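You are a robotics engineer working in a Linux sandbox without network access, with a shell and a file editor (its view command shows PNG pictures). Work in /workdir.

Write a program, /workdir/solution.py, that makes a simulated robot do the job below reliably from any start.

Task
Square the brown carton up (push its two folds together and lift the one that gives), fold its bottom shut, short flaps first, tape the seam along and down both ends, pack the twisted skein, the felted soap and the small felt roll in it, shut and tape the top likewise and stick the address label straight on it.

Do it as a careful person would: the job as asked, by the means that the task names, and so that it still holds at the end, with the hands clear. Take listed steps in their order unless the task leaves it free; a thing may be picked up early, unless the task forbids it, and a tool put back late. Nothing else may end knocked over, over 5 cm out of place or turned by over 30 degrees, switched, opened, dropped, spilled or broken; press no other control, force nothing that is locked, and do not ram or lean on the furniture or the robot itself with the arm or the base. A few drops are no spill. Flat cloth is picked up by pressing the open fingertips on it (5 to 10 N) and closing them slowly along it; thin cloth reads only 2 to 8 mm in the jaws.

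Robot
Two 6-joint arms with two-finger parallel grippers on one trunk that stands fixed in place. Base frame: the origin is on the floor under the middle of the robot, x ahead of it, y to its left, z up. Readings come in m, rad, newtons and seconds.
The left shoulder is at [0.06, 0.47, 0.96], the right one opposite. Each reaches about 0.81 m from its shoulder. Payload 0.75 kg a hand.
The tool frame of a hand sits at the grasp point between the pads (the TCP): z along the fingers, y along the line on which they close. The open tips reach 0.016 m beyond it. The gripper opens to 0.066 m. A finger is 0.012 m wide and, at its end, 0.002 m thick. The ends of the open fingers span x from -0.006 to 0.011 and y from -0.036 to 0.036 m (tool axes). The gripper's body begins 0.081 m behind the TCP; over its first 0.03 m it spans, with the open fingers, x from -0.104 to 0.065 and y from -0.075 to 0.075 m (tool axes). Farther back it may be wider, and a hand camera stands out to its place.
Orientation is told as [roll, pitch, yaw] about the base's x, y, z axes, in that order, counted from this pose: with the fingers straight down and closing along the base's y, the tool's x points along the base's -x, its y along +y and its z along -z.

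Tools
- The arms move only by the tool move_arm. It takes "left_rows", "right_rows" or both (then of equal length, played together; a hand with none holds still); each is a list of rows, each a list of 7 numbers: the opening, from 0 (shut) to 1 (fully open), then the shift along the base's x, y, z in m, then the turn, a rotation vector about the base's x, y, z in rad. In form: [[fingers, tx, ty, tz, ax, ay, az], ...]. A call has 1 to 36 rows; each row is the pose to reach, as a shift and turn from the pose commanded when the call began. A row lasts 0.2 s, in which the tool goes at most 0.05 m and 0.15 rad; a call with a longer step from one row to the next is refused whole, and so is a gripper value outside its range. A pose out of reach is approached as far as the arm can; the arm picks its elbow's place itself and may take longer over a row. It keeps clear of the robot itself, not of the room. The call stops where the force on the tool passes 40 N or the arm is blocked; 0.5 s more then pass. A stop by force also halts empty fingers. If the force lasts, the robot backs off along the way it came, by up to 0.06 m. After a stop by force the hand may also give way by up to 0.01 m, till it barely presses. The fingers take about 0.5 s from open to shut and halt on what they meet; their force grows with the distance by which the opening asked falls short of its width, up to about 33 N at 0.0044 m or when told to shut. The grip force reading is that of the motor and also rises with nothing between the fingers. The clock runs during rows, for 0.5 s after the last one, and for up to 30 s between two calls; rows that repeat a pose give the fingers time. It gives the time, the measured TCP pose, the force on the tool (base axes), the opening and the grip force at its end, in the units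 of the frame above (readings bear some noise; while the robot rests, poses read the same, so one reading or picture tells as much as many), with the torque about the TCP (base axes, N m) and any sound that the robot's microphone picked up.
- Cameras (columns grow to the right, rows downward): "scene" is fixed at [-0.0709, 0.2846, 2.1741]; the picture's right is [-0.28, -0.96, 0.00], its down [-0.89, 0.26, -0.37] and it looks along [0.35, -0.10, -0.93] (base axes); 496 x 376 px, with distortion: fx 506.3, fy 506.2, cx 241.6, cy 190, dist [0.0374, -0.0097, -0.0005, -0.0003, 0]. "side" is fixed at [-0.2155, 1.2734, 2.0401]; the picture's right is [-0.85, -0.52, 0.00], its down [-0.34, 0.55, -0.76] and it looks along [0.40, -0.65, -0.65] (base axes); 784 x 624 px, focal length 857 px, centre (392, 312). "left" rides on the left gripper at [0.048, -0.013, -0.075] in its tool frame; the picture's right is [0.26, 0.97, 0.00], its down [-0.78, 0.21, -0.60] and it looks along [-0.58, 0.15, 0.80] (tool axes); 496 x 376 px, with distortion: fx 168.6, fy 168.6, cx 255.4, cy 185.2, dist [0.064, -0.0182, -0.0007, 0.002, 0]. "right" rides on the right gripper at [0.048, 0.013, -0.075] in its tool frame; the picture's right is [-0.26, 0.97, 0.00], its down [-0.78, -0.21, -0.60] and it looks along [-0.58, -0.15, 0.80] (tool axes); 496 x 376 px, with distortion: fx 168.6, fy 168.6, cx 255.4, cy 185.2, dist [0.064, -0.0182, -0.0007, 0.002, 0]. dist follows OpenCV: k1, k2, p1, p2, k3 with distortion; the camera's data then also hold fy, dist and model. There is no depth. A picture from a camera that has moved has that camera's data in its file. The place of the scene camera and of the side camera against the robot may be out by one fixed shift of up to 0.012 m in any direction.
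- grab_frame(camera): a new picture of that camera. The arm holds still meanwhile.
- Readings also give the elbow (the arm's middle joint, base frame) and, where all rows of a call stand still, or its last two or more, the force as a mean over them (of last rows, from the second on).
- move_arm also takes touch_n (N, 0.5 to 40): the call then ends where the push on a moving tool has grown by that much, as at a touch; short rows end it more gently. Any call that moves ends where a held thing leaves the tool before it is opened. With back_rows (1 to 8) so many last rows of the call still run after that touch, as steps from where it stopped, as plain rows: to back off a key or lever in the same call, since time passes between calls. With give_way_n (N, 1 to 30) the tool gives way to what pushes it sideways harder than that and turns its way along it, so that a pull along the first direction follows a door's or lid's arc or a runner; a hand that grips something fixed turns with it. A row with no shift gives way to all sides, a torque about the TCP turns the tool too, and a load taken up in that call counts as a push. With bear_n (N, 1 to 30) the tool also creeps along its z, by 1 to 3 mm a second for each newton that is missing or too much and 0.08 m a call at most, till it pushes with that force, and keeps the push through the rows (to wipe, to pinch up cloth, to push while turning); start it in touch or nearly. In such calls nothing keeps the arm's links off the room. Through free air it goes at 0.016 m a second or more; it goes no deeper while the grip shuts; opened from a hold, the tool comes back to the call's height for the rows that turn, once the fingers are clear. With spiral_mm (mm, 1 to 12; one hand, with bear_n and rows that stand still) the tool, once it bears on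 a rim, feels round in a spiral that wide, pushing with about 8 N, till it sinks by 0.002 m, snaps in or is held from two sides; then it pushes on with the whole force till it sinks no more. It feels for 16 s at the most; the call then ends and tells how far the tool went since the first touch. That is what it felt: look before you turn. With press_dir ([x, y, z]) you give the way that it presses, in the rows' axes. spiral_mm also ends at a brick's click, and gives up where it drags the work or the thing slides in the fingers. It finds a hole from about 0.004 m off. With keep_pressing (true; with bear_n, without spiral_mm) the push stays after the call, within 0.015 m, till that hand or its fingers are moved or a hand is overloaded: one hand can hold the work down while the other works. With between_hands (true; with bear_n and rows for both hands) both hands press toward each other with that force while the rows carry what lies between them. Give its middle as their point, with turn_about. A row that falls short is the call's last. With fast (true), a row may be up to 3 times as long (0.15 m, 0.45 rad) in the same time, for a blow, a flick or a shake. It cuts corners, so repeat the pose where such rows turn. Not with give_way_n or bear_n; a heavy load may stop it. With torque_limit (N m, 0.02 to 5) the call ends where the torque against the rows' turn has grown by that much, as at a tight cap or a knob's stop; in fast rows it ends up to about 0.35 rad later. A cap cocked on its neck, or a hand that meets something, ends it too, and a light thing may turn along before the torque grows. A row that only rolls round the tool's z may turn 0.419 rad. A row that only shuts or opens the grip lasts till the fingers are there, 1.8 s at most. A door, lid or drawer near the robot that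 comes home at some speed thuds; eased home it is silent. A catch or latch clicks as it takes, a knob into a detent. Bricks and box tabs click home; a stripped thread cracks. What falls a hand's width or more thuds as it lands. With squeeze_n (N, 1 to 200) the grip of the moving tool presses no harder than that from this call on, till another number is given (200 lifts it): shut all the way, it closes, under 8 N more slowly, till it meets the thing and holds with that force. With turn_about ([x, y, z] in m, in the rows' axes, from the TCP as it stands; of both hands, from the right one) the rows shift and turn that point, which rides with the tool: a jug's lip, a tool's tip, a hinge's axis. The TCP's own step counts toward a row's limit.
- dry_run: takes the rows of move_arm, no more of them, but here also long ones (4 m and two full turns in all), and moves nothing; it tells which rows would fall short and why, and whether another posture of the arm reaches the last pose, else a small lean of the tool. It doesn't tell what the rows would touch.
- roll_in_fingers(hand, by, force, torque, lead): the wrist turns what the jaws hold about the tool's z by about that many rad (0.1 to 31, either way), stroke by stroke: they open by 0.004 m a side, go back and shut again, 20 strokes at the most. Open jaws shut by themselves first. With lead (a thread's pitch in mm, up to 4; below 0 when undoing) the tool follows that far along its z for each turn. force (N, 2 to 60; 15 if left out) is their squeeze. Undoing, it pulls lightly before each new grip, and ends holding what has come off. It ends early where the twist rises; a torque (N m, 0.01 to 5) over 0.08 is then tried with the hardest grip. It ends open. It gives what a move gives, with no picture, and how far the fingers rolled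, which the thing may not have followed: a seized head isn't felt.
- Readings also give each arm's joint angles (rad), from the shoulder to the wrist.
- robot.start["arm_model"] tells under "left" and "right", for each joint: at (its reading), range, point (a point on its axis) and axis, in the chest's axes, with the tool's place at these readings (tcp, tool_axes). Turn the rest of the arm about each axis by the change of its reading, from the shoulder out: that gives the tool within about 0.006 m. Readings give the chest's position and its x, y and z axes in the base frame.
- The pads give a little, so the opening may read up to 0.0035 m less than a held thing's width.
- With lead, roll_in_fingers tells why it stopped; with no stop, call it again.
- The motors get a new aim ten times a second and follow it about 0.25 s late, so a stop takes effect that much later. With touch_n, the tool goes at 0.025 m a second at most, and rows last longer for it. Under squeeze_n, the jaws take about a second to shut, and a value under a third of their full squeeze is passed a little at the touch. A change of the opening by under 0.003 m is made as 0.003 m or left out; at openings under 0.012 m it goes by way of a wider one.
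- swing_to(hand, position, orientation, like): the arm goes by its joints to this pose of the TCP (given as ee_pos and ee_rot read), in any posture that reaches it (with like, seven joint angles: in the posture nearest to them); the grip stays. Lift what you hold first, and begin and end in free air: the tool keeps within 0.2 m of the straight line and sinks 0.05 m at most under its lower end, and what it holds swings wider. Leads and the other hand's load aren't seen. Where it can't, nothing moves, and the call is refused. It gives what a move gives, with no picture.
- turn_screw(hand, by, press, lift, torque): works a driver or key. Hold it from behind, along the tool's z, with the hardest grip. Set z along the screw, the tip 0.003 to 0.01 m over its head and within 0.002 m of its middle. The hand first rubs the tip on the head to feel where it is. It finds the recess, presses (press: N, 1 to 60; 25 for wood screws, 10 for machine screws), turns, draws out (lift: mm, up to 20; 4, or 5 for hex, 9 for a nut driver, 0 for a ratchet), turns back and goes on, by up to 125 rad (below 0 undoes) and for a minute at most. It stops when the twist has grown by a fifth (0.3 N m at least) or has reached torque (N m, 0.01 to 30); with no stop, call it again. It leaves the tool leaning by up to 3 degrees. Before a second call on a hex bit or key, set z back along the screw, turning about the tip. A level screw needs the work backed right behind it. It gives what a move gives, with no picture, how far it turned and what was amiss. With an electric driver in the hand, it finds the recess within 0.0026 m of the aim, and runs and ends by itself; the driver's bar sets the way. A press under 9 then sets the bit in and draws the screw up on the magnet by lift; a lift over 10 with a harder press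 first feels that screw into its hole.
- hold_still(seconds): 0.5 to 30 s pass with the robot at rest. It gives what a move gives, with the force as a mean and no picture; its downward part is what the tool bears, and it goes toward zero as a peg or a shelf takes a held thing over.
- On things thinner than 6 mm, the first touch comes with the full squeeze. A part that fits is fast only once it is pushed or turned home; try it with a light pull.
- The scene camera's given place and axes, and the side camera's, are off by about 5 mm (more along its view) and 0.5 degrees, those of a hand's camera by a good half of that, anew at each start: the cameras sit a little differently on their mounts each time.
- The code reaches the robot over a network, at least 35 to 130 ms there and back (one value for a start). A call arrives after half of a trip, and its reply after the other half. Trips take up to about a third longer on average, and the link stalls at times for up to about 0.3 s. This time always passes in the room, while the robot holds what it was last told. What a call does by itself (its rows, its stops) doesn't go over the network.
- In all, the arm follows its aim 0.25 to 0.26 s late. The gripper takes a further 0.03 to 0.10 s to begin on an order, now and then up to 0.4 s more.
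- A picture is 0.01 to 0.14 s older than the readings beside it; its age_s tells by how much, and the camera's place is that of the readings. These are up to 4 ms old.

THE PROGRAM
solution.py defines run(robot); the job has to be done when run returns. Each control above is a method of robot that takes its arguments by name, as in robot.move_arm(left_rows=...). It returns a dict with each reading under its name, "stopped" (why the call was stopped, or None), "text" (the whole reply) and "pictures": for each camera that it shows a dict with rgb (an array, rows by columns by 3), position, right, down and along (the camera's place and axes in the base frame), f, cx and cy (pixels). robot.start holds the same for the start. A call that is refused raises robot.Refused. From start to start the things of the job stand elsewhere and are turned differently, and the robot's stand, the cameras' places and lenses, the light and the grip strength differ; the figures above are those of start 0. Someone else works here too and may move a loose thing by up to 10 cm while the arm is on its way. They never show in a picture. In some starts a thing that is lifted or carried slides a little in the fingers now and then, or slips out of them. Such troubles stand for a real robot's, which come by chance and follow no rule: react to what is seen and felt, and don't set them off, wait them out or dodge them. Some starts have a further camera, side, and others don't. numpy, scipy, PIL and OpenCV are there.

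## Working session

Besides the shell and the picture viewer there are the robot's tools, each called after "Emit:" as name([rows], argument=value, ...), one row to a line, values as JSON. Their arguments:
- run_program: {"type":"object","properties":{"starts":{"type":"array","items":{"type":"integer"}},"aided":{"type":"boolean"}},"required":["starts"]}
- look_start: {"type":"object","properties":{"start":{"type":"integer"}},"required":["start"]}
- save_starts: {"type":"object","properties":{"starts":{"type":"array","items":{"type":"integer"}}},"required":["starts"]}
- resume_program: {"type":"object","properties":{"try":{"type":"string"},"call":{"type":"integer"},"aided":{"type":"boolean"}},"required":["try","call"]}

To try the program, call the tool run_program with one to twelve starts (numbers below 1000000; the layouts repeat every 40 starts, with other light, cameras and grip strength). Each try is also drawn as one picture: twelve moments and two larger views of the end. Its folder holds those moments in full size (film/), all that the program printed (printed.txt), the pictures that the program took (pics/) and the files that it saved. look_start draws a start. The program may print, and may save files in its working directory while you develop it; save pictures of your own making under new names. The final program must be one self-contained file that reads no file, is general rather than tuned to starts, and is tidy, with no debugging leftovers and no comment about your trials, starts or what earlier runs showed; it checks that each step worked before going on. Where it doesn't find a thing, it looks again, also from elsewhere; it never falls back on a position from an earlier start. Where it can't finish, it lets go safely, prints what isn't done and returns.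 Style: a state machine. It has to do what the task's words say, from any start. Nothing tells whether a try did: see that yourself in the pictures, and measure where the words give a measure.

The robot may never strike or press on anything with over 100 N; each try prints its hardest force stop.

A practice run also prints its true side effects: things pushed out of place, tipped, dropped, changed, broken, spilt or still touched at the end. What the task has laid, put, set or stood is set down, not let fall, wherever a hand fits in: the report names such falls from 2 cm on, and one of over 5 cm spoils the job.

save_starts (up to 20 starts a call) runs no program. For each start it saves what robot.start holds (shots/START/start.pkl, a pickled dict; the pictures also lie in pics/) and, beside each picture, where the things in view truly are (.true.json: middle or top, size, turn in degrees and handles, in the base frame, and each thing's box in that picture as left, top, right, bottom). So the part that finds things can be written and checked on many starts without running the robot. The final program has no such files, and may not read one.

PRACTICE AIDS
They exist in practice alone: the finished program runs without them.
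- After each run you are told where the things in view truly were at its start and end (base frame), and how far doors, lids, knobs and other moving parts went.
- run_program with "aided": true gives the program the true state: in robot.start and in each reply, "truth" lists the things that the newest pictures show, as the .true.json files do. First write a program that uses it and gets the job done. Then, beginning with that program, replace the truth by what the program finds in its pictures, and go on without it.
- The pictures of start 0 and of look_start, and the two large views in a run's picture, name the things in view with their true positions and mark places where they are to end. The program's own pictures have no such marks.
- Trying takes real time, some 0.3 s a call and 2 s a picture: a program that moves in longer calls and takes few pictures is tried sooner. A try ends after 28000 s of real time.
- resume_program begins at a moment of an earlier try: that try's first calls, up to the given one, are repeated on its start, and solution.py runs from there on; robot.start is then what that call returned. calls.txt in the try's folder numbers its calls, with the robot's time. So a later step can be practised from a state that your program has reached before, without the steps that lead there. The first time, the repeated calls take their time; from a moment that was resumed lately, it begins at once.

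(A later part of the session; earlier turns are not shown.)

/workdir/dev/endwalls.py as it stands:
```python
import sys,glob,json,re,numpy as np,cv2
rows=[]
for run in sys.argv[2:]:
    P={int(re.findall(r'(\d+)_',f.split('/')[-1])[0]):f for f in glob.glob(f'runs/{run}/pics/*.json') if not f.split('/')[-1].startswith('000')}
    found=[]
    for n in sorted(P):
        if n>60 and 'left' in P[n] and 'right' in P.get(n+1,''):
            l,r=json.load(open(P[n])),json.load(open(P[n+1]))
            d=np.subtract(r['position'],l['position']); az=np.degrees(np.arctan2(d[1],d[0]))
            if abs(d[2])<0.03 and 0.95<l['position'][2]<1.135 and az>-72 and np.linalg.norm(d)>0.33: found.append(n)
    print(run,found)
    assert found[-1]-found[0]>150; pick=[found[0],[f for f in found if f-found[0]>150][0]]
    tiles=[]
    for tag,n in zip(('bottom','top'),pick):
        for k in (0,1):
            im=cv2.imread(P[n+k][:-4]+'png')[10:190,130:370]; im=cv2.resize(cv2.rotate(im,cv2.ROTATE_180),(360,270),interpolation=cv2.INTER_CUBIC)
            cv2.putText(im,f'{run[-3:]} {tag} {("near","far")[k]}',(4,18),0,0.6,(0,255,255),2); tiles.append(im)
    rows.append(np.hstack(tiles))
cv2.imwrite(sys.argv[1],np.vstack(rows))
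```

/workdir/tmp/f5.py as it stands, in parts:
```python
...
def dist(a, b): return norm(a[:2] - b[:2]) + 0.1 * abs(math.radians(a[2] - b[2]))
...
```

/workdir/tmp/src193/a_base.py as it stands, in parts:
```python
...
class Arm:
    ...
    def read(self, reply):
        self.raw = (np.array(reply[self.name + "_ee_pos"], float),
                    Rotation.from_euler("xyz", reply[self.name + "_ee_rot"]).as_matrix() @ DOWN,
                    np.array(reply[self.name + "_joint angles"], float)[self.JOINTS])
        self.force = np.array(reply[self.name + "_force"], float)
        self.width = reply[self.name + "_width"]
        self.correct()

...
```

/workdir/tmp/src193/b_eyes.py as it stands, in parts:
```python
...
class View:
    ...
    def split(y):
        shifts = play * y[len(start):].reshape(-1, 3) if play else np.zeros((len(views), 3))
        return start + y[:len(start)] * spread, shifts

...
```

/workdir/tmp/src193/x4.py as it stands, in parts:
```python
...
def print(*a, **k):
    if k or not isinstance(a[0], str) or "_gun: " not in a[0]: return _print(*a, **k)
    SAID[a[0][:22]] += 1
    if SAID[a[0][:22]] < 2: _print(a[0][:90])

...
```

View /workdir/tmp/ew1.png

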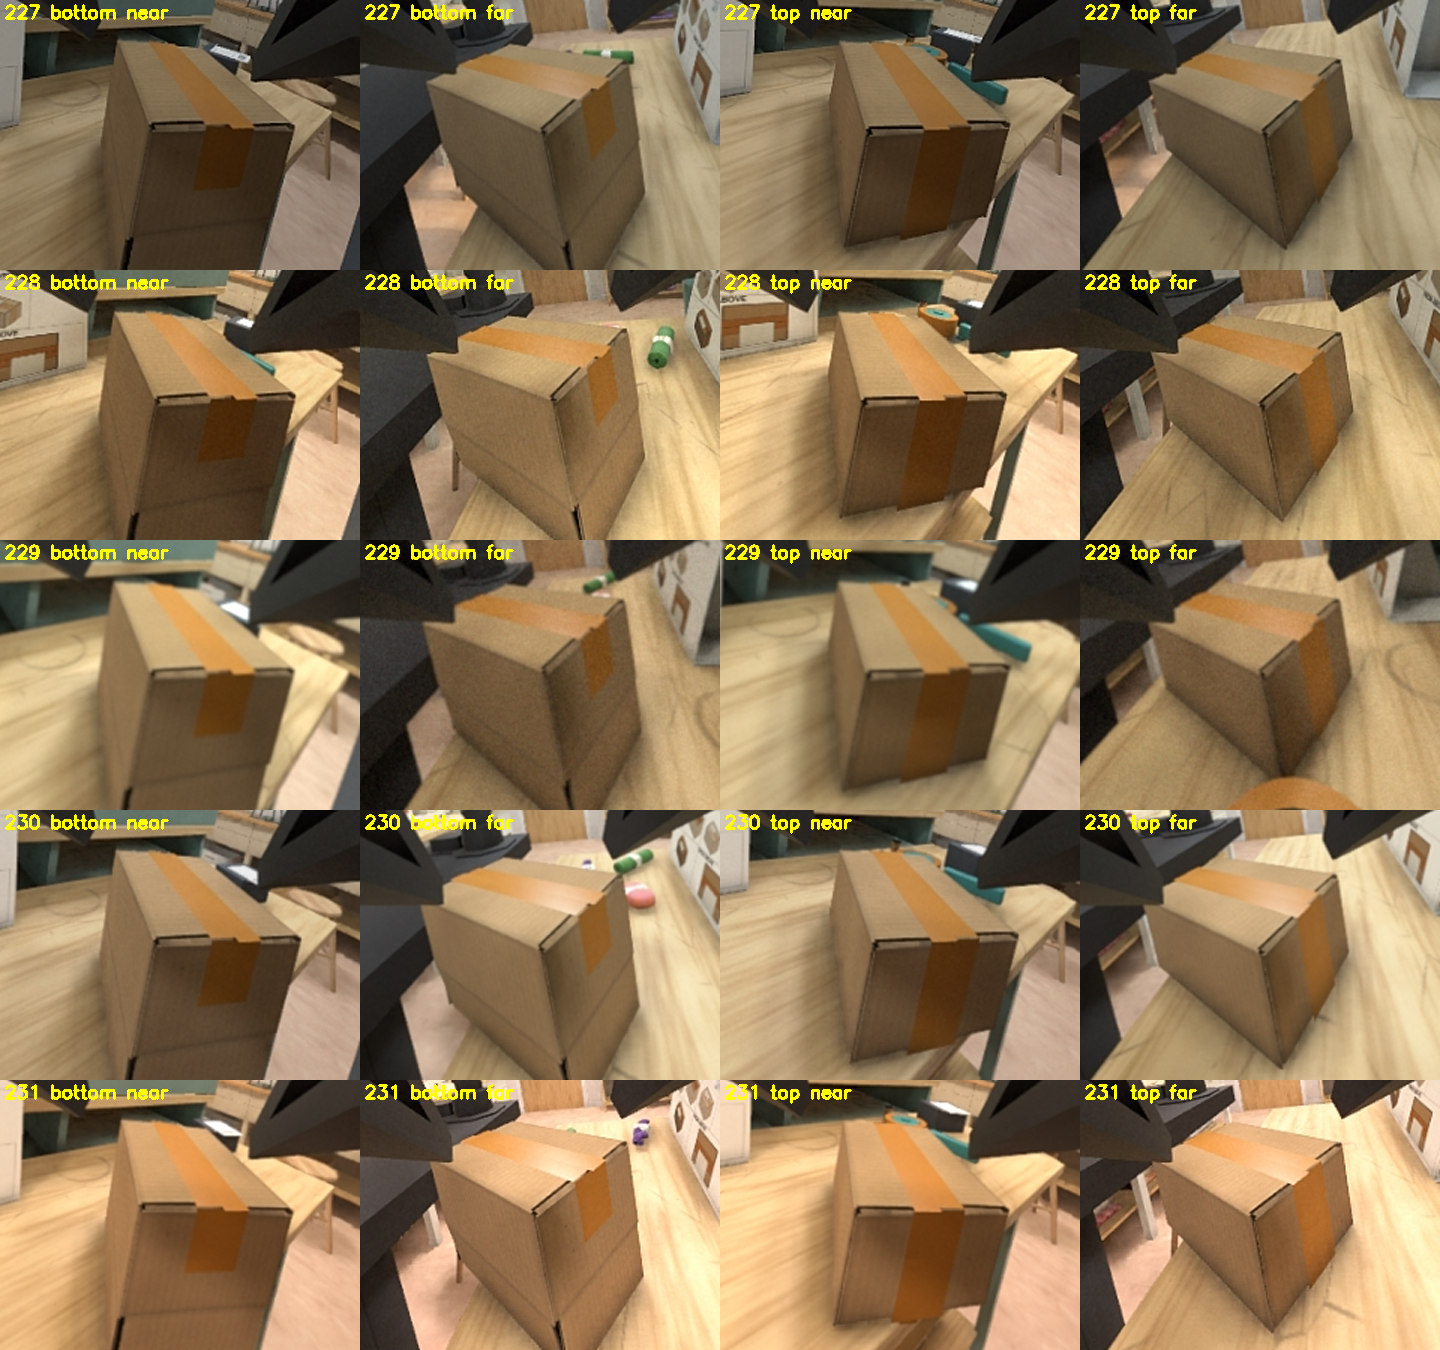

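View /workdir/tmp/ew2.png

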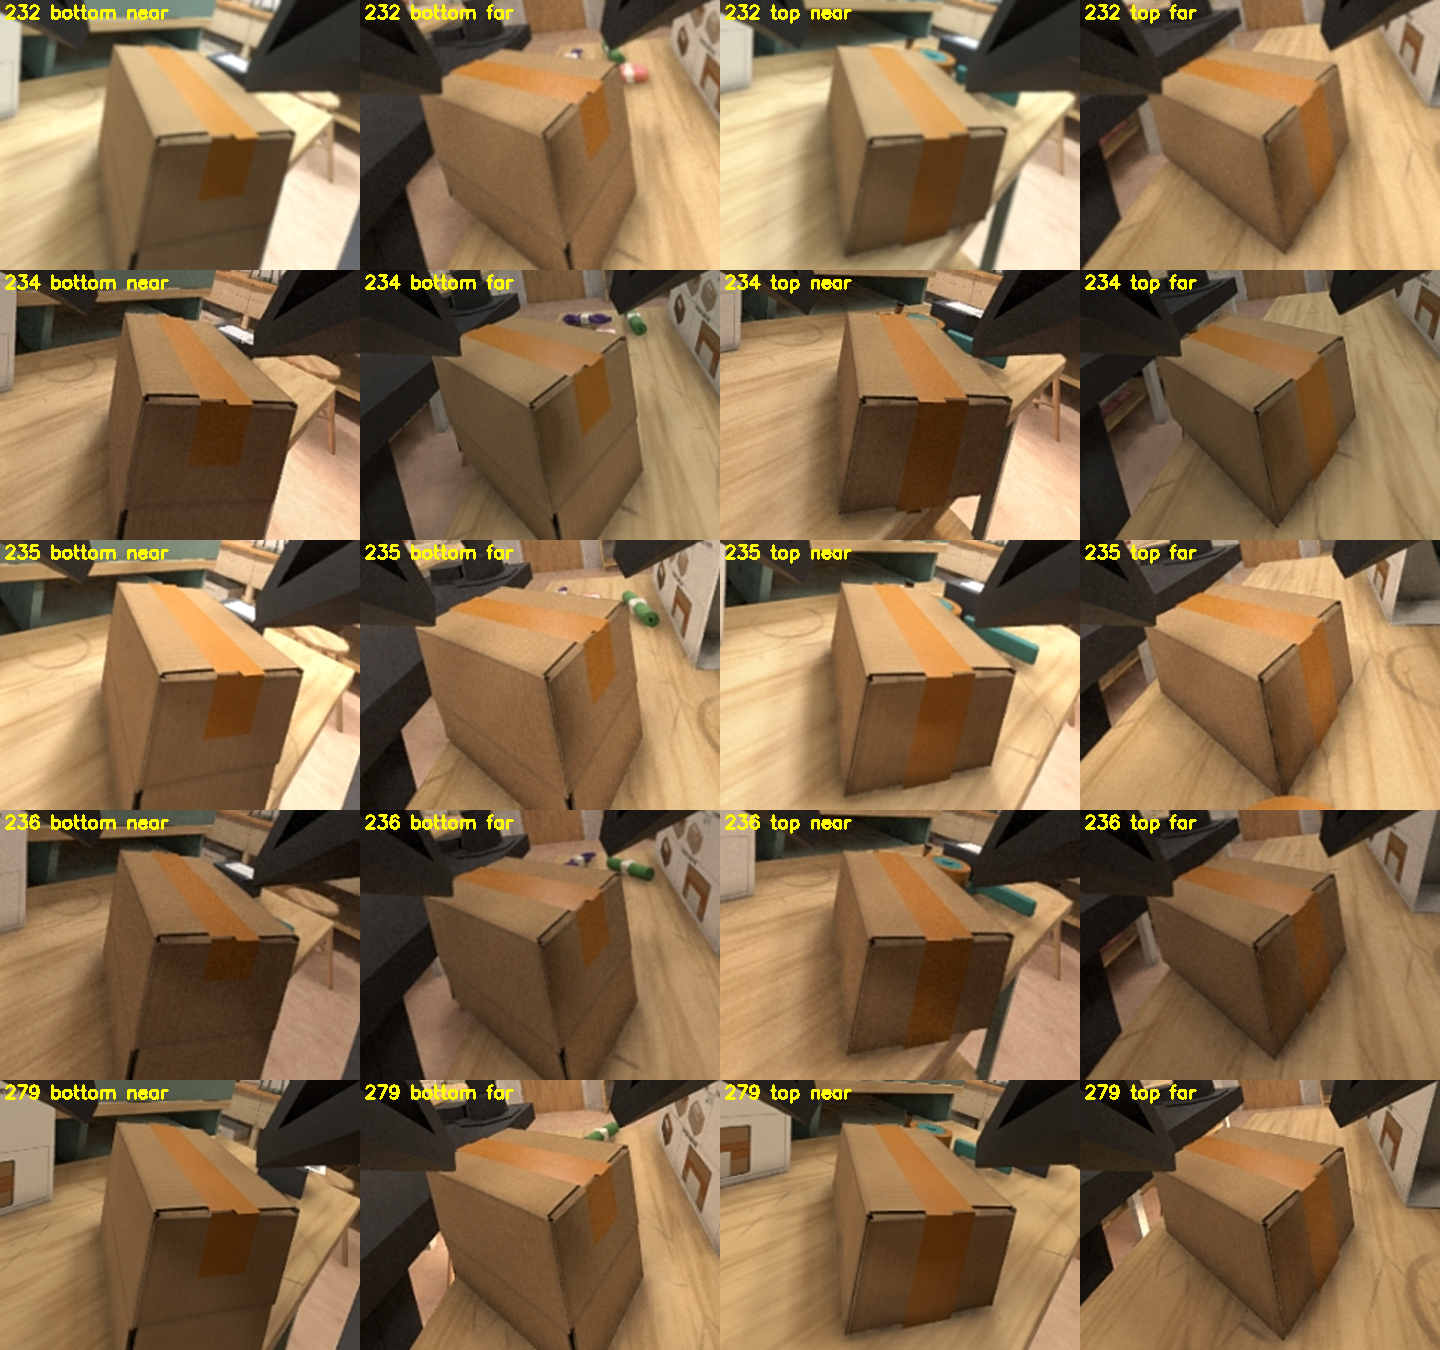

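View /workdir/runs/193_start279/film.png

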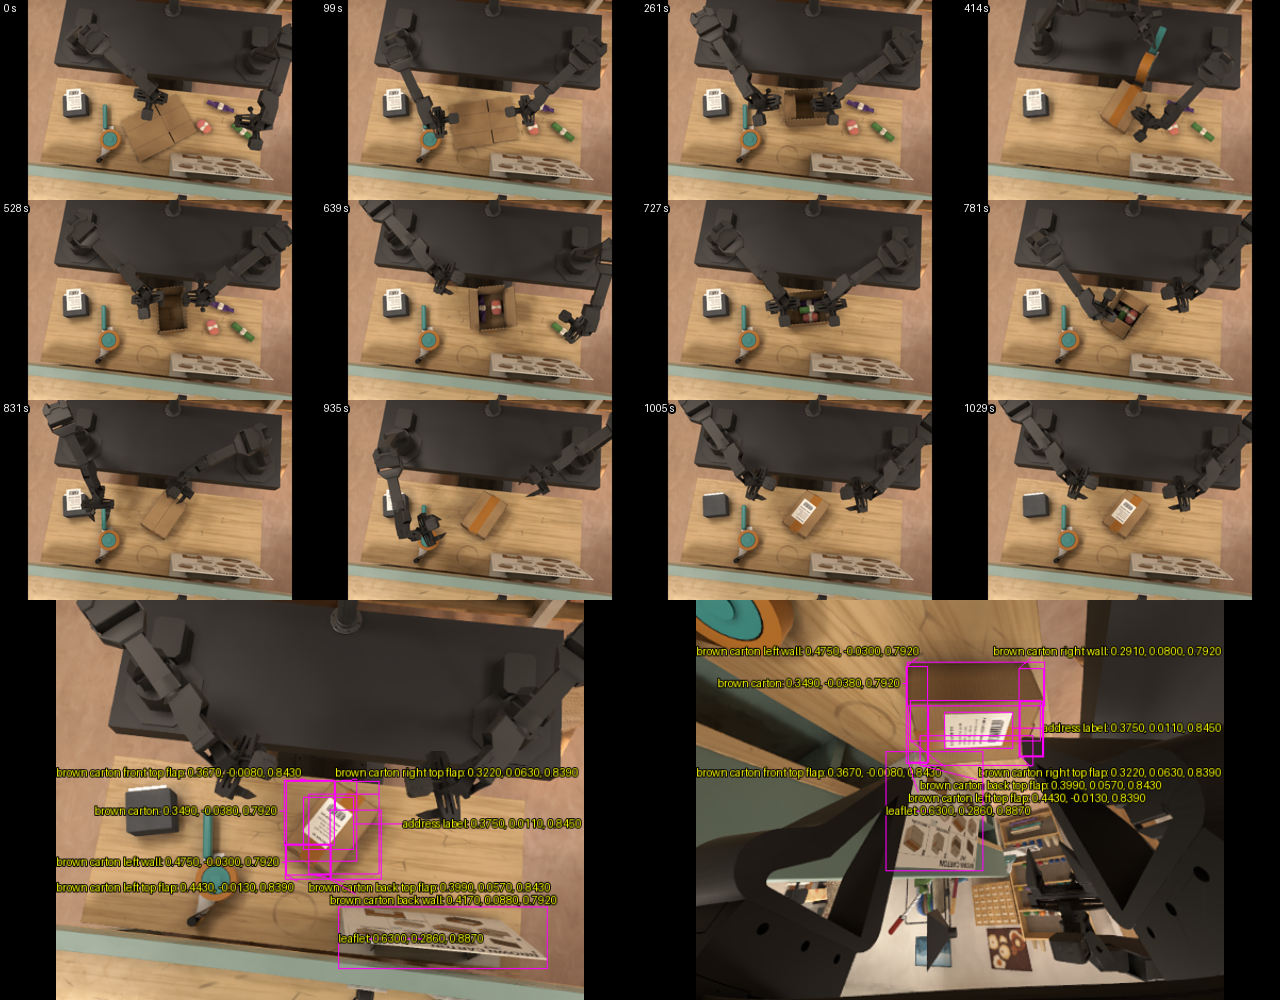

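```bash
cd /workdir && head -3 runs/193_start279/calls.txt | cut -c1-200; for r in runs/193_*; do echo $r $(grep -ci "stop\|left the tool\|blocked" $r/calls.txt); done; python3 - <<'EOF'
import glob,re,math
for f in sorted(glob.glob('/workdir/runs/1[3-8]*/log.txt')):
    t=open(f).read()
    if 'let fall' in t: continue
    P=[tuple(map(float,m)) for m in re.findall(r'spot gun \[\s*(-?[\d.]+)\s+(-?[\d.]+)\s+[-\d.]+\s*\] 0\.[5-9]',t)]
    if P and max(math.dist(p,P[0]) for p in P)>0.035: print(f.split('/')[-2], round(max(math.dist(p,P[0]) for p in P),3), 'drag' if 'drag_gun' in t else '', end=' | ')
EOF
```

```text
1 5.0 s move_arm
2 5.1 s grab_frame
3 5.2 s grab_frame
runs/193_start227 0
runs/193_start228 0
runs/193_start229 0
runs/193_start230 0
runs/193_start231 0
runs/193_start232 0
runs/193_start234 0
runs/193_start235 0
runs/193_start236 0
runs/193_start279 0
140_start88 0.049  | 146_start114 0.042  | 147_start106 0.042  | 147_start146 0.036  | 150_start125 0.064  | 152_start125 0.062 drag | 153_start186 0.035 drag | 157_start153 0.08 drag | 169_start166 0.07 drag | 172_start185 0.069 drag | 177_start203 0.047  | 
```

Emit:
run_program(starts=[239,247,153,166,185])

```text
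start 239: the program ran to its end; ended at 995 s after 573 calls; force stops 1, the hardest at 40 N; side effects: none; picture: runs/194_start239/film.png
truly, at the start (base frame, m): brown carton middle [0.406, 0.053, 0.742], turned -56.0 degrees; twisted skein middle [0.296, 0.317, 0.758], turned -104.0 degrees; brown carton inside top [0.368, 0.028, 0.813], turned -56.0 degrees; felted soap middle [0.416, 0.236, 0.756], turned -125.0 degrees; small felt roll middle [0.421, 0.444, 0.759], turned 57.0 degrees; address label middle [0.359, -0.468, 0.815], turned -77.0 degrees; brown carton front bottom flap middle [0.334, 0.005, 0.742], turned to 0.0 degrees (shut 90.0, open 0.0); brown carton left bottom flap middle [0.317, 0.036, 0.748], turned to 0.0 degrees (shut 90.0, open 0.0); brown carton back bottom flap middle [0.411, -0.112, 0.751], turned to 0.0 degrees (shut 90.0, open 0.0); brown carton left wall middle [0.386, 0.082, 0.748], turned to 2.0 degrees (shut 90.0, open 0.0); brown carton back wall middle [0.483, -0.064, 0.751], turned to 178.0 degrees (shut 90.0, open 0.0); brown carton right bottom flap middle [0.433, -0.139, 0.744], turned to -0.0 degrees (shut 90.0, open 0.0); brown carton left top flap middle [0.455, 0.128, 0.748], turned to 0.0 degrees (shut 90.0, open 0.0); brown carton front top flap middle [0.478, 0.1, 0.742], turned to 0.0 degrees (shut 90.0, open 0.0); brown carton back top flap middle [0.555, -0.016, 0.751], turned to 0.0 degrees (shut 90.0, open 0.0); leaflet middle [0.63, 0.286, 0.887], turned -88.0 degrees
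truly, at the end (base frame, m): brown carton middle [0.362, -0.05, 0.792], turned 154.0 degrees; twisted skein middle [0.352, -0.014, 0.766], turned -22.0 degrees; brown carton inside top [0.393, 0.014, 0.748], turned 154.0 degrees; felted soap middle [0.387, 0.053, 0.762], turned -27.0 degrees; small felt roll middle [0.36, 0.022, 0.789], turned 157.0 degrees; address label middle [0.377, -0.004, 0.845], turned -117.0 degrees; brown carton right top flap middle [0.328, 0.048, 0.839], turned to 90.0 degrees (shut 90.0, open 0.0); brown carton front top flap middle [0.378, -0.018, 0.843], turned to 90.3 degrees (shut 90.0, open 0.0); brown carton back top flap middle [0.405, 0.049, 0.843], turned to 90.3 degrees (shut 90.0, open 0.0); brown carton left top flap middle [0.455, -0.017, 0.839], turned to 90.0 degrees (shut 90.0, open 0.0); brown carton back wall middle [0.421, 0.081, 0.792], turned to 92.0 degrees (shut 90.0, open 0.0); brown carton right wall middle [0.295, 0.063, 0.792], turned to 88.0 degrees (shut 90.0, open 0.0); brown carton left wall middle [0.487, -0.031, 0.792], turned to 88.0 degrees (shut 90.0, open 0.0); brown carton right bottom flap middle [0.328, 0.048, 0.745], turned to 89.7 degrees (shut 90.0, open 0.0); brown carton front bottom flap middle [0.378, -0.018, 0.742], turned to 90.0 degrees (shut 90.0, open 0.0); brown carton back bottom flap middle [0.405, 0.049, 0.742], turned to 90.0 degrees (shut 90.0, open 0.0)
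truly, parts that move: brown carton front bottom flap turns from 90 (shut) to 0 (open) degrees: 0 at the start, -4.8 to 90.6 on the way, 90 at the end; brown carton left bottom flap turns from 90 (shut) to 0 (open) degrees: 0 at the start, -2 to 104.9 on the way, 89.7 at the end; brown carton back bottom flap turns from 90 (shut) to 0 (open) degrees: 0 at the start, 0 to 90.4 on the way, 90 at the end; brown carton left wall turns from 90 (shut) to 0 (open) degrees: 2 at the start, 2 to 135 on the way, 88 at the end; brown carton back wall turns from 90 (shut) to 0 (open) degrees: 178 at the start, 45 to 178 on the way, 92 at the end; brown carton right bottom flap turns from 90 (shut) to 0 (open) degrees: -0 at the start, -0 to 162.4 on the way, 89.7 at the end; brown carton left top flap turns from 90 (shut) to 0 (open) degrees: 0 at the start, -1.5 to 156.9 on the way, 90 at the end; brown carton front top flap turns from 90 (shut) to 0 (open) degrees: 0 at the start, -37.6 to 90.4 on the way, 90.3 at the end

start 247: the program ran to its end; ended at 933 s after 536 calls; force stops 0; side effects: none; picture: runs/194_start247/film.png
truly, at the start (base frame, m): brown carton middle [0.365, 0.09, 0.742], turned -71.0 degrees; twisted skein middle [0.337, 0.307, 0.758], turned -175.0 degrees; brown carton inside top [0.323, 0.076, 0.813], turned -71.0 degrees; felted soap middle [0.495, 0.262, 0.756], turned 169.0 degrees; small felt roll middle [0.389, 0.438, 0.759], turned -119.0 degrees; address label middle [0.535, -0.46, 0.815], turned -86.0 degrees; brown carton back bottom flap middle [0.329, -0.07, 0.751], turned to 0.0 degrees (shut 90.0, open 0.0); brown carton back wall middle [0.411, -0.042, 0.751], turned to 178.0 degrees (shut 90.0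, open 0.0); brown carton back top flap middle [0.492, -0.013, 0.751], turned to 0.0 degrees (shut 90.0, open 0.0); brown carton front bottom flap middle [0.283, 0.062, 0.742], turned to 0.0 degrees (shut 90.0, open 0.0); brown carton left bottom flap middle [0.276, 0.097, 0.748], turned to 0.0 degrees (shut 90.0, open 0.0); brown carton left top flap middle [0.431, 0.151, 0.748], turned to 0.0 degrees (shut 90.0, open 0.0); brown carton left wall middle [0.354, 0.124, 0.748], turned to 2.0 degrees (shut 90.0, open 0.0); teal tape gun middle [0.422, -0.276, 0.769], turned -4.0 degrees; leaflet middle [0.634, 0.27, 0.887], turned -90.0 degrees; brown carton front top flap middle [0.447, 0.119, 0.742], turned to 0.0 degrees (shut 90.0, open 0.0)
truly, at the end (base frame, m): brown carton middle [0.359, -0.057, 0.792], turned 153.0 degrees; twisted skein middle [0.346, -0.019, 0.766], turned -25.0 degrees; brown carton inside top [0.392, 0.007, 0.748], turned 153.0 degrees; felted soap middle [0.387, 0.046, 0.762], turned -30.0 degrees; small felt roll middle [0.357, 0.017, 0.788], turned -26.0 degrees; address label middle [0.385, -0.018, 0.845], turned 62.0 degrees; brown carton front top flap middle [0.376, -0.025, 0.843], turned to 90.3 degrees (shut 90.0, open 0.0); brown carton right top flap middle [0.328, 0.042, 0.839], turned to 90.0 degrees (shut 90.0, open 0.0); brown carton back top flap middle [0.405, 0.041, 0.843], turned to 90.3 degrees (shut 90.0, open 0.0); brown carton left top flap middle [0.453, -0.026, 0.839], turned to 90.0 degrees (shut 90.0, open 0.0); brown carton right wall middle [0.295, 0.057, 0.792], turned to 87.9 degrees (shut 90.0, open 0.0); brown carton back wall middle [0.421, 0.073, 0.792], turned to 92.1 degrees (shut 90.0, open 0.0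); teal tape gun middle [0.422, -0.285, 0.769], turned -1.0 degrees; brown carton left wall middle [0.485, -0.041, 0.792], turned to 87.9 degrees (shut 90.0, open 0.0); brown carton front bottom flap middle [0.376, -0.025, 0.742], turned to 90.0 degrees (shut 90.0, open 0.0); brown carton back bottom flap middle [0.405, 0.041, 0.742], turned to 90.0 degrees (shut 90.0, open 0.0)
truly, parts that move: brown carton back bottom flap turns from 90 (shut) to 0 (open) degrees: 0 at the start, 0 to 90.4 on the way, 90 at the end; brown carton back wall turns from 90 (shut) to 0 (open) degrees: 178 at the start, 45 to 178 on the way, 92.1 at the end; brown carton back top flap turns from 90 (shut) to 0 (open) degrees: 0 at the start, -35.6 to 90.3 on the way, 90.3 at the end; brown carton front bottom flap turns from 90 (shut) to 0 (open) degrees: 0 at the start, -4.8 to 90.5 on the way, 90 at the end; brown carton left bottom flap turns from 90 (shut) to 0 (open) degrees: 0 at the start, -1.5 to 104.9 on the way, 89.7 at the end; brown carton left top flap turns from 90 (shut) to 0 (open) degrees: 0 at the start, -1.6 to 161.1 on the way, 90 at the end; brown carton left wall turns from 90 (shut) to 0 (open) degrees: 2 at the start, 2 to 135 on the way, 87.9 at the end; brown carton front top flap turns from 90 (shut) to 0 (open) degrees: 0 at the start, -36.5 to 90.4 on the way, 90.3 at the end

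start 153: the program ran to its end; ended at 1160 s after 668 calls; force stops 0; side effects: none; picture: runs/194_start153/film.png
truly, at the start (base frame, m): brown carton middle [0.393, -0.018, 0.742], turned -67.0 degrees; twisted skein middle [0.303, 0.208, 0.758], turned -90.0 degrees; brown carton inside top [0.352, -0.035, 0.813], turned -67.0 degrees; felted soap middle [0.377, 0.339, 0.756], turned -104.0 degrees; small felt roll middle [0.436, 0.226, 0.759], turned -167.0 degrees; address label middle [0.371, -0.537, 0.815], turned -56.0 degrees; brown carton back bottom flap middle [0.367, -0.181, 0.751], turned to 0.0 degrees (shut 90.0, open 0.0); brown carton front bottom flap middle [0.313, -0.051, 0.742], turned to 0.0 degrees (shut 90.0, open 0.0); brown carton left wall middle [0.38, 0.014, 0.748], turned to 2.0 degrees (shut 90.0, open 0.0); brown carton left bottom flap middle [0.303, -0.018, 0.748], turned to 0.0 degrees (shut 90.0, open 0.0); brown carton back wall middle [0.447, -0.148, 0.751], turned to 178.0 degrees (shut 90.0, open 0.0); brown carton left top flap middle [0.456, 0.046, 0.748], turned to 0.0 degrees (shut 90.0, open 0.0); brown carton front top flap middle [0.473, 0.015, 0.742], turned to 0.0 degrees (shut 90.0, open 0.0); leaflet middle [0.616, 0.226, 0.887], turned -86.0 degrees; brown carton back top flap middle [0.526, -0.114, 0.751], turned to 0.0 degrees (shut 90.0, open 0.0); teal tape gun middle [0.446, -0.336, 0.769], turned 7.0 degrees
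truly, at the end (base frame, m): brown carton middle [0.361, -0.048, 0.792], turned 154.0 degrees; twisted skein middle [0.353, -0.012, 0.766], turned 157.0 degrees; brown carton inside top [0.393, 0.017, 0.748], turned 154.0 degrees; felted soap middle [0.386, 0.056, 0.762], turned -30.0 degrees; small felt roll middle [0.36, 0.025, 0.788], turned -25.0 degrees; address label middle [0.396, -0.011, 0.845], turned -117.0 degrees; brown carton front top flap middle [0.377, -0.015, 0.843], turned to 90.3 degrees (shut 90.0, open 0.0); brown carton right top flap middle [0.328, 0.049, 0.839], turned to 89.9 degrees (shut 90.0, open 0.0); brown carton back top flap middle [0.406, 0.051, 0.843], turned to 90.3 degrees (shut 90.0, open 0.0); brown carton left top flap middle [0.455, -0.014, 0.839], turned to 89.9 degrees (shut 90.0, open 0.0); brown carton back wall middle [0.422, 0.083, 0.792], turned to 90.9 degrees (shut 90.0, open 0.0); brown carton right wall middle [0.295, 0.064, 0.792], turned to 89.1 degrees (shut 90.0, open 0.0); brown carton left wall middle [0.488, -0.029, 0.792], turned to 89.1 degrees (shut 90.0, open 0.0); leaflet middle [0.616, 0.226, 0.887], turned -86.0 degrees; brown carton front bottom flap middle [0.377, -0.015, 0.742], turned to 90.0 degrees (shut 90.0, open 0.0); brown carton back bottom flap middle [0.406, 0.051, 0.742], turned to 90.0 degrees (shut 90.0, open 0.0)
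truly, parts that move: brown carton back bottom flap turns from 90 (shut) to 0 (open) degrees: 0 at the start, -0.3 to 90.4 on the way, 90 at the end; brown carton front bottom flap turns from 90 (shut) to 0 (open) degrees: 0 at the start, -4.7 to 90.5 on the way, 90 at the end; brown carton left wall turns from 90 (shut) to 0 (open) degrees: 2 at the start, 2 to 135 on the way, 89.1 at the end; brown carton left bottom flap turns from 90 (shut) to 0 (open) degrees: 0 at the start, -1.6 to 105.8 on the way, 89.7 at the end; brown carton back wall turns from 90 (shut) to 0 (open) degrees: 178 at the start, 45 to 178 on the way, 90.9 at the end; brown carton left top flap turns from 90 (shut) to 0 (open) degrees: 0 at the start, -0.6 to 156.7 on the way, 89.9 at the end; brown carton front top flap turns from 90 (shut) to 0 (open) degrees: 0 at the start, -37.5 to 90.4 on the way, 90.3 at the end; brown carton back top flap turns from 90 (shut) to 0 (open) degrees: 0 at the start, -36.9 to 90.3 on the way, 90.3 at the end
pick: stopped in row 8 (left hand): the held thing left the tool; the commanded pose is now the measured one
put_gun: stopped in row 6 (right hand): the held thing left the tool; the commanded pose is now the measured one

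start 166: the program ran to its end; ended at 992 s after 571 calls; force stops 0; side effects: none; picture: runs/194_start166/film.png
truly, at the start (base frame, m): brown carton middle [0.515, 0.11, 0.742], turned -90.0 degrees; twisted skein middle [0.471, 0.307, 0.758], turned 158.0 degrees; brown carton inside top [0.47, 0.11, 0.813], turned -90.0 degrees; felted soap middle [0.503, 0.471, 0.756], turned 102.0 degrees; small felt roll middle [0.379, 0.472, 0.759], turned -114.0 degrees; address label middle [0.545, -0.41, 0.815], turned -90.0 degrees; brown carton back bottom flap middle [0.429, -0.03, 0.751], turned to 0.0 degrees (shut 90.0, open 0.0); brown carton left bottom flap middle [0.433, 0.145, 0.748], turned to 0.0 degrees (shut 90.0, open 0.0); brown carton front bottom flap middle [0.429, 0.11, 0.742], turned to 0.0 degrees (shut 90.0, open 0.0); brown carton back wall middle [0.515, -0.03, 0.751], turned to 178.0 degrees (shut 90.0, open 0.0); brown carton left wall middle [0.515, 0.145, 0.748], turned to 2.0 degrees (shut 90.0, open 0.0); brown carton left top flap middle [0.597, 0.145, 0.748], turned to 0.0 degrees (shut 90.0, open 0.0); brown carton back top flap middle [0.601, -0.03, 0.751], turned to 0.0 degrees (shut 90.0, open 0.0); brown carton front top flap middle [0.601, 0.11, 0.742], turned to 0.0 degrees (shut 90.0, open 0.0)
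truly, at the end (base frame, m): brown carton middle [0.381, -0.06, 0.792], turned 149.0 degrees; twisted skein middle [0.37, -0.024, 0.766], turned 145.0 degrees; felted soap middle [0.412, 0.045, 0.762], turned 148.0 degrees; small felt roll middle [0.382, 0.014, 0.786], turned -33.0 degrees; address label middle [0.401, -0.014, 0.845], turned -122.0 degrees; brown carton right top flap middle [0.355, 0.041, 0.839], turned to 90.0 degrees (shut 90.0, open 0.0); brown carton front top flap middle [0.399, -0.029, 0.843], turned to 90.3 degrees (shut 90.0, open 0.0); brown carton back top flap middle [0.431, 0.036, 0.843], turned to 90.3 degrees (shut 90.0, open 0.0); brown carton left top flap middle [0.475, -0.035, 0.839], turned to 90.8 degrees (shut 90.0, open 0.0); brown carton right wall middle [0.324, 0.059, 0.792], turned to 87.2 degrees (shut 90.0, open 0.0); brown carton back wall middle [0.45, 0.066, 0.792], turned to 92.8 degrees (shut 90.0, open 0.0); brown carton left wall middle [0.507, -0.052, 0.792], turned to 87.2 degrees (shut 90.0, open 0.0); brown carton front bottom flap middle [0.399, -0.029, 0.742], turned to 90.0 degrees (shut 90.0, open 0.0); brown carton back bottom flap middle [0.431, 0.036, 0.742], turned to 90.0 degrees (shut 90.0, open 0.0); teal tape gun middle [0.545, -0.25, 0.769], turned 8.0 degrees; brown carton left bottom flap middle [0.475, -0.035, 0.745], turned to 89.7 degrees (shut 90.0, open 0.0)
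truly, parts that move: brown carton back bottom flap turns from 90 (shut) to 0 (open) degrees: 0 at the start, 0 to 90.3 on the way, 90 at the end; brown carton left bottom flap turns from 90 (shut) to 0 (open) degrees: 0 at the start, -2.2 to 103.3 on the way, 89.7 at the end; brown carton front bottom flap turns from 90 (shut) to 0 (open) degrees: 0 at the start, -4.1 to 90.5 on the way, 90 at the end; brown carton back wall turns from 90 (shut) to 0 (open) degrees: 178 at the start, 45 to 178 on the way, 92.8 at the end; brown carton left wall turns from 90 (shut) to 0 (open) degrees: 2 at the start, 2 to 135 on the way, 87.2 at the end; brown carton left top flap turns from 90 (shut) to 0 (open) degrees: 0 at the start, -3.7 to 162.8 on the way, 90.8 at the end; brown carton back top flap turns from 90 (shut) to 0 (open) degrees: 0 at the start, -34.5 to 90.3 on the way, 90.3 at the end; brown carton front top flap turns from 90 (shut) to 0 (open) degrees: 0 at the start, -40.1 to 90.4 on the way, 90.3 at the end
put_gun: stopped in row 12 (right hand): the held thing left the tool; the commanded pose is now the measured one

start 185: the program ran to its end; ended at 1059 s after 623 calls; force stops 0; side effects: none; picture: runs/194_start185/film.png
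truly, at the start (base frame, m): brown carton middle [0.493, 0.162, 0.742], turned -87.0 degrees; twisted skein middle [0.418, 0.396, 0.758], turned 108.0 degrees; brown carton inside top [0.448, 0.16, 0.813], turned -87.0 degrees; felted soap middle [0.56, 0.343, 0.756], turned -75.0 degrees; small felt roll middle [0.558, 0.475, 0.759], turned 123.0 degrees; address label middle [0.494, -0.376, 0.815], turned -97.0 degrees; brown carton back bottom flap middle [0.413, 0.018, 0.751], turned to 0.0 degrees (shut 90.0, open 0.0); brown carton left bottom flap middle [0.409, 0.193, 0.748], turned to 0.0 degrees (shut 90.0, open 0.0); brown carton left wall middle [0.491, 0.197, 0.748], turned to 2.0 degrees (shut 90.0, open 0.0); brown carton back wall middle [0.499, 0.022, 0.751], turned to 178.0 degrees (shut 90.0, open 0.0); brown carton front bottom flap middle [0.406, 0.157, 0.742], turned to 0.0 degrees (shut 90.0, open 0.0); brown carton left top flap middle [0.573, 0.201, 0.748], turned to 0.0 degrees (shut 90.0, open 0.0); leaflet middle [0.726, 0.363, 0.887], turned -90.0 degrees; brown carton front top flap middle [0.579, 0.166, 0.742], turned to 0.0 degrees (shut 90.0, open 0.0); brown carton back top flap middle [0.586, 0.026, 0.751], turned to 0.0 degrees (shut 90.0, open 0.0); teal tape gun middle [0.568, -0.183, 0.769], turned 17.0 degrees
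truly, at the end (base frame, m): brown carton middle [0.384, -0.067, 0.792], turned 152.0 degrees; twisted skein middle [0.372, -0.029, 0.766], turned 151.0 degrees; brown carton inside top [0.418, -0.004, 0.748], turned 152.0 degrees; felted soap middle [0.411, 0.036, 0.762], turned -30.0 degrees; small felt roll middle [0.383, 0.007, 0.789], turned 152.0 degrees; address label middle [0.401, -0.018, 0.845], turned -119.0 degrees; brown carton front top flap middle [0.401, -0.035, 0.843], turned to 90.3 degrees (shut 90.0, open 0.0); brown carton right top flap middle [0.353, 0.033, 0.839], turned to 89.9 degrees (shut 90.0, open 0.0); brown carton back top flap middle [0.429, 0.031, 0.843], turned to 90.3 degrees (shut 90.0, open 0.0); brown carton left top flap middle [0.477, -0.037, 0.839], turned to 89.9 degrees (shut 90.0, open 0.0); brown carton right wall middle [0.321, 0.049, 0.792], turned to 87.2 degrees (shut 90.0, open 0.0); brown carton back wall middle [0.446, 0.063, 0.792], turned to 92.8 degrees (shut 90.0, open 0.0); brown carton left wall middle [0.509, -0.053, 0.792], turned to 87.2 degrees (shut 90.0, open 0.0); brown carton front bottom flap middle [0.401, -0.035, 0.742], turned to 90.0 degrees (shut 90.0, open 0.0); brown carton back bottom flap middle [0.429, 0.031, 0.742], turned to 90.0 degrees (shut 90.0, open 0.0); brown carton left bottom flap middle [0.477, -0.037, 0.745], turned to 89.7 degrees (shut 90.0, open 0.0)
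truly, parts that move: brown carton back bottom flap turns from 90 (shut) to 0 (open) degrees: 0 at the start, -1.5 to 90.4 on the way, 90 at the end; brown carton left bottom flap turns from 90 (shut) to 0 (open) degrees: 0 at the start, -2.2 to 102.2 on the way, 89.7 at the end; brown carton left wall turns from 90 (shut) to 0 (open) degrees: 2 at the start, 2 to 135 on the way, 87.2 at the end; brown carton back wall turns from 90 (shut) to 0 (open) degrees: 178 at the start, 45 to 178 on the way, 92.8 at the end; brown carton front bottom flap turns from 90 (shut) to 0 (open) degrees: 0 at the start, -5 to 90.6 on the way, 90 at the end; brown carton left top flap turns from 90 (shut) to 0 (open) degrees: 0 at the start, -3.6 to 162.5 on the way, 89.9 at the end; brown carton front top flap turns from 90 (shut) to 0 (open) degrees: 0 at the start, -36.1 to 90.4 on the way, 90.3 at the end; brown carton back top flap turns from 90 (shut) to 0 (open) degrees: 0 at the start, -36 to 90.4 on the way, 90.3 at the end
```

```bash
cd /workdir && python3 dev/endwalls.py tmp/ew1.png 194_start239 194_start247 194_start153 194_start166 194_start185 && python3 - <<'EOF'
import cv2, glob, numpy as np
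ew = cv2.imread('tmp/ew1.png'); rows=[]
for r in (239,247,153,166,185):
    f = cv2.imread(f'runs/194_start{r}/film.png')
    rows.append(np.hstack([cv2.resize(t,(356,270)) for t in (f[0:200,28:292], f[400:600,988:1252])]))
cv2.imwrite('tmp/ew3.png', cv2.resize(np.hstack([ew,np.vstack(rows)]),None,fx=0.7,fy=0.7,interpolation=cv2.INTER_AREA))
EOF
```

```text
194_start239 [253, 540, 543]
194_start247 [228, 509, 512, 539]
194_start153 [265, 606, 609]
194_start166 [261, 550, 553]
194_start185 [244, 527, 531, 608, 611]
```

View /workdir/tmp/ew3.png

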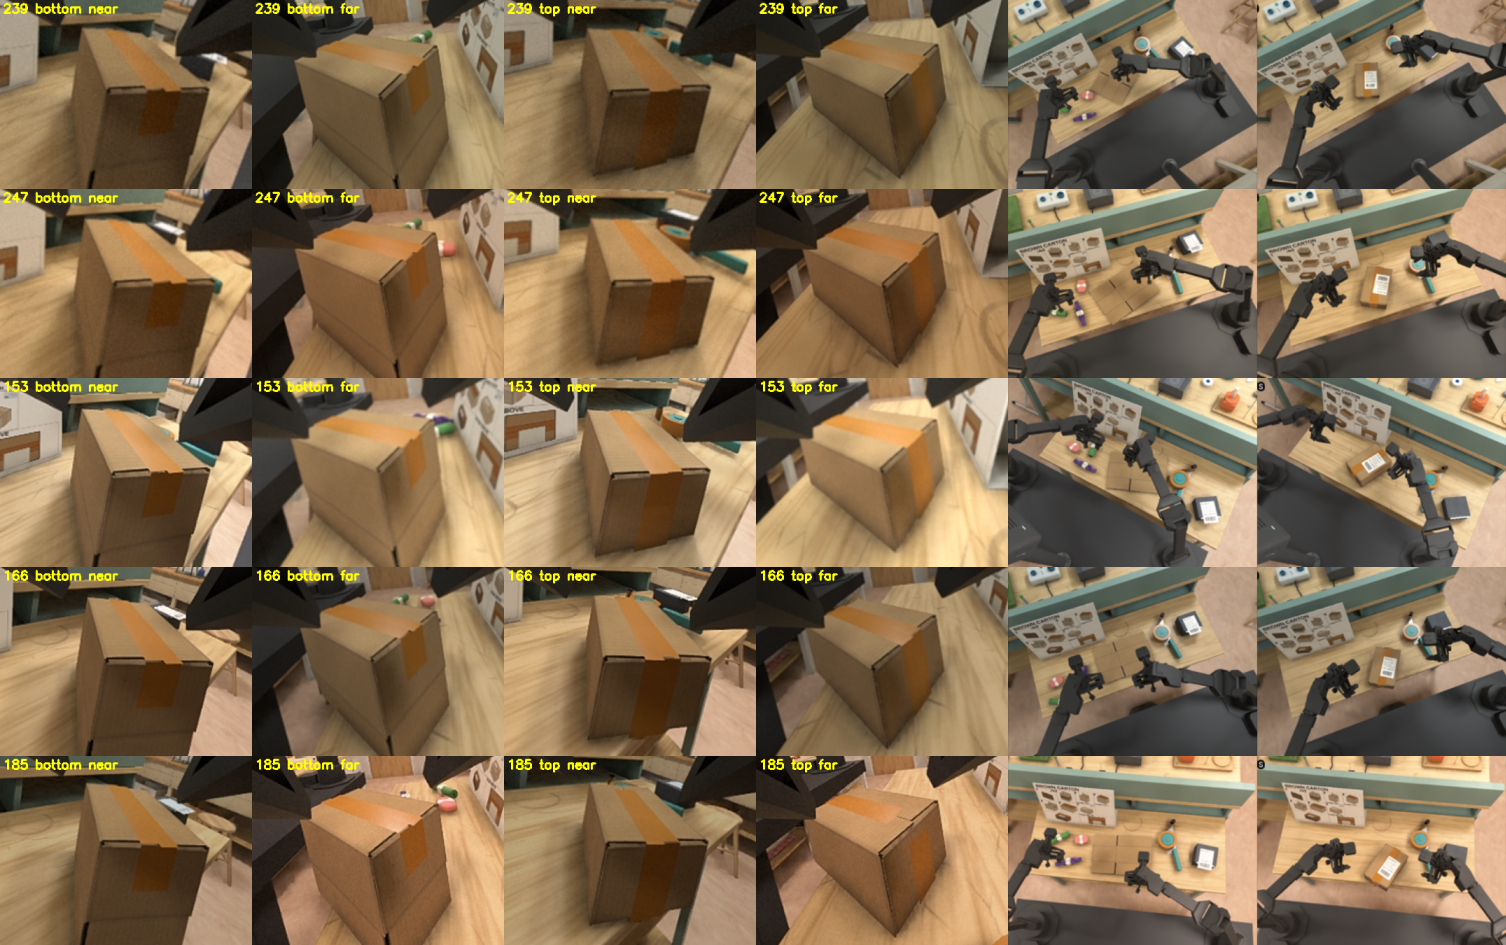

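```bash
cd /workdir && python3 - <<'EOF'
import cv2, numpy as np
t=[cv2.resize(cv2.rotate(cv2.imread(f'runs/194_start185/pics/{n}.png')[10:190,130:370],cv2.ROTATE_180),(400,300),interpolation=cv2.INTER_CUBIC) for n in ('608_left','609_right')]
cv2.imwrite('tmp/a.png',np.hstack(t))
EOF
ls runs | sed 's/.*_start//' | sort -n | uniq | awk '$1>=227' | tr '\n' ' '
```

```text
227 228 229 230 231 232 233 234 235 236 239 240 243 244 245 247 248 253 254 266 279 
```

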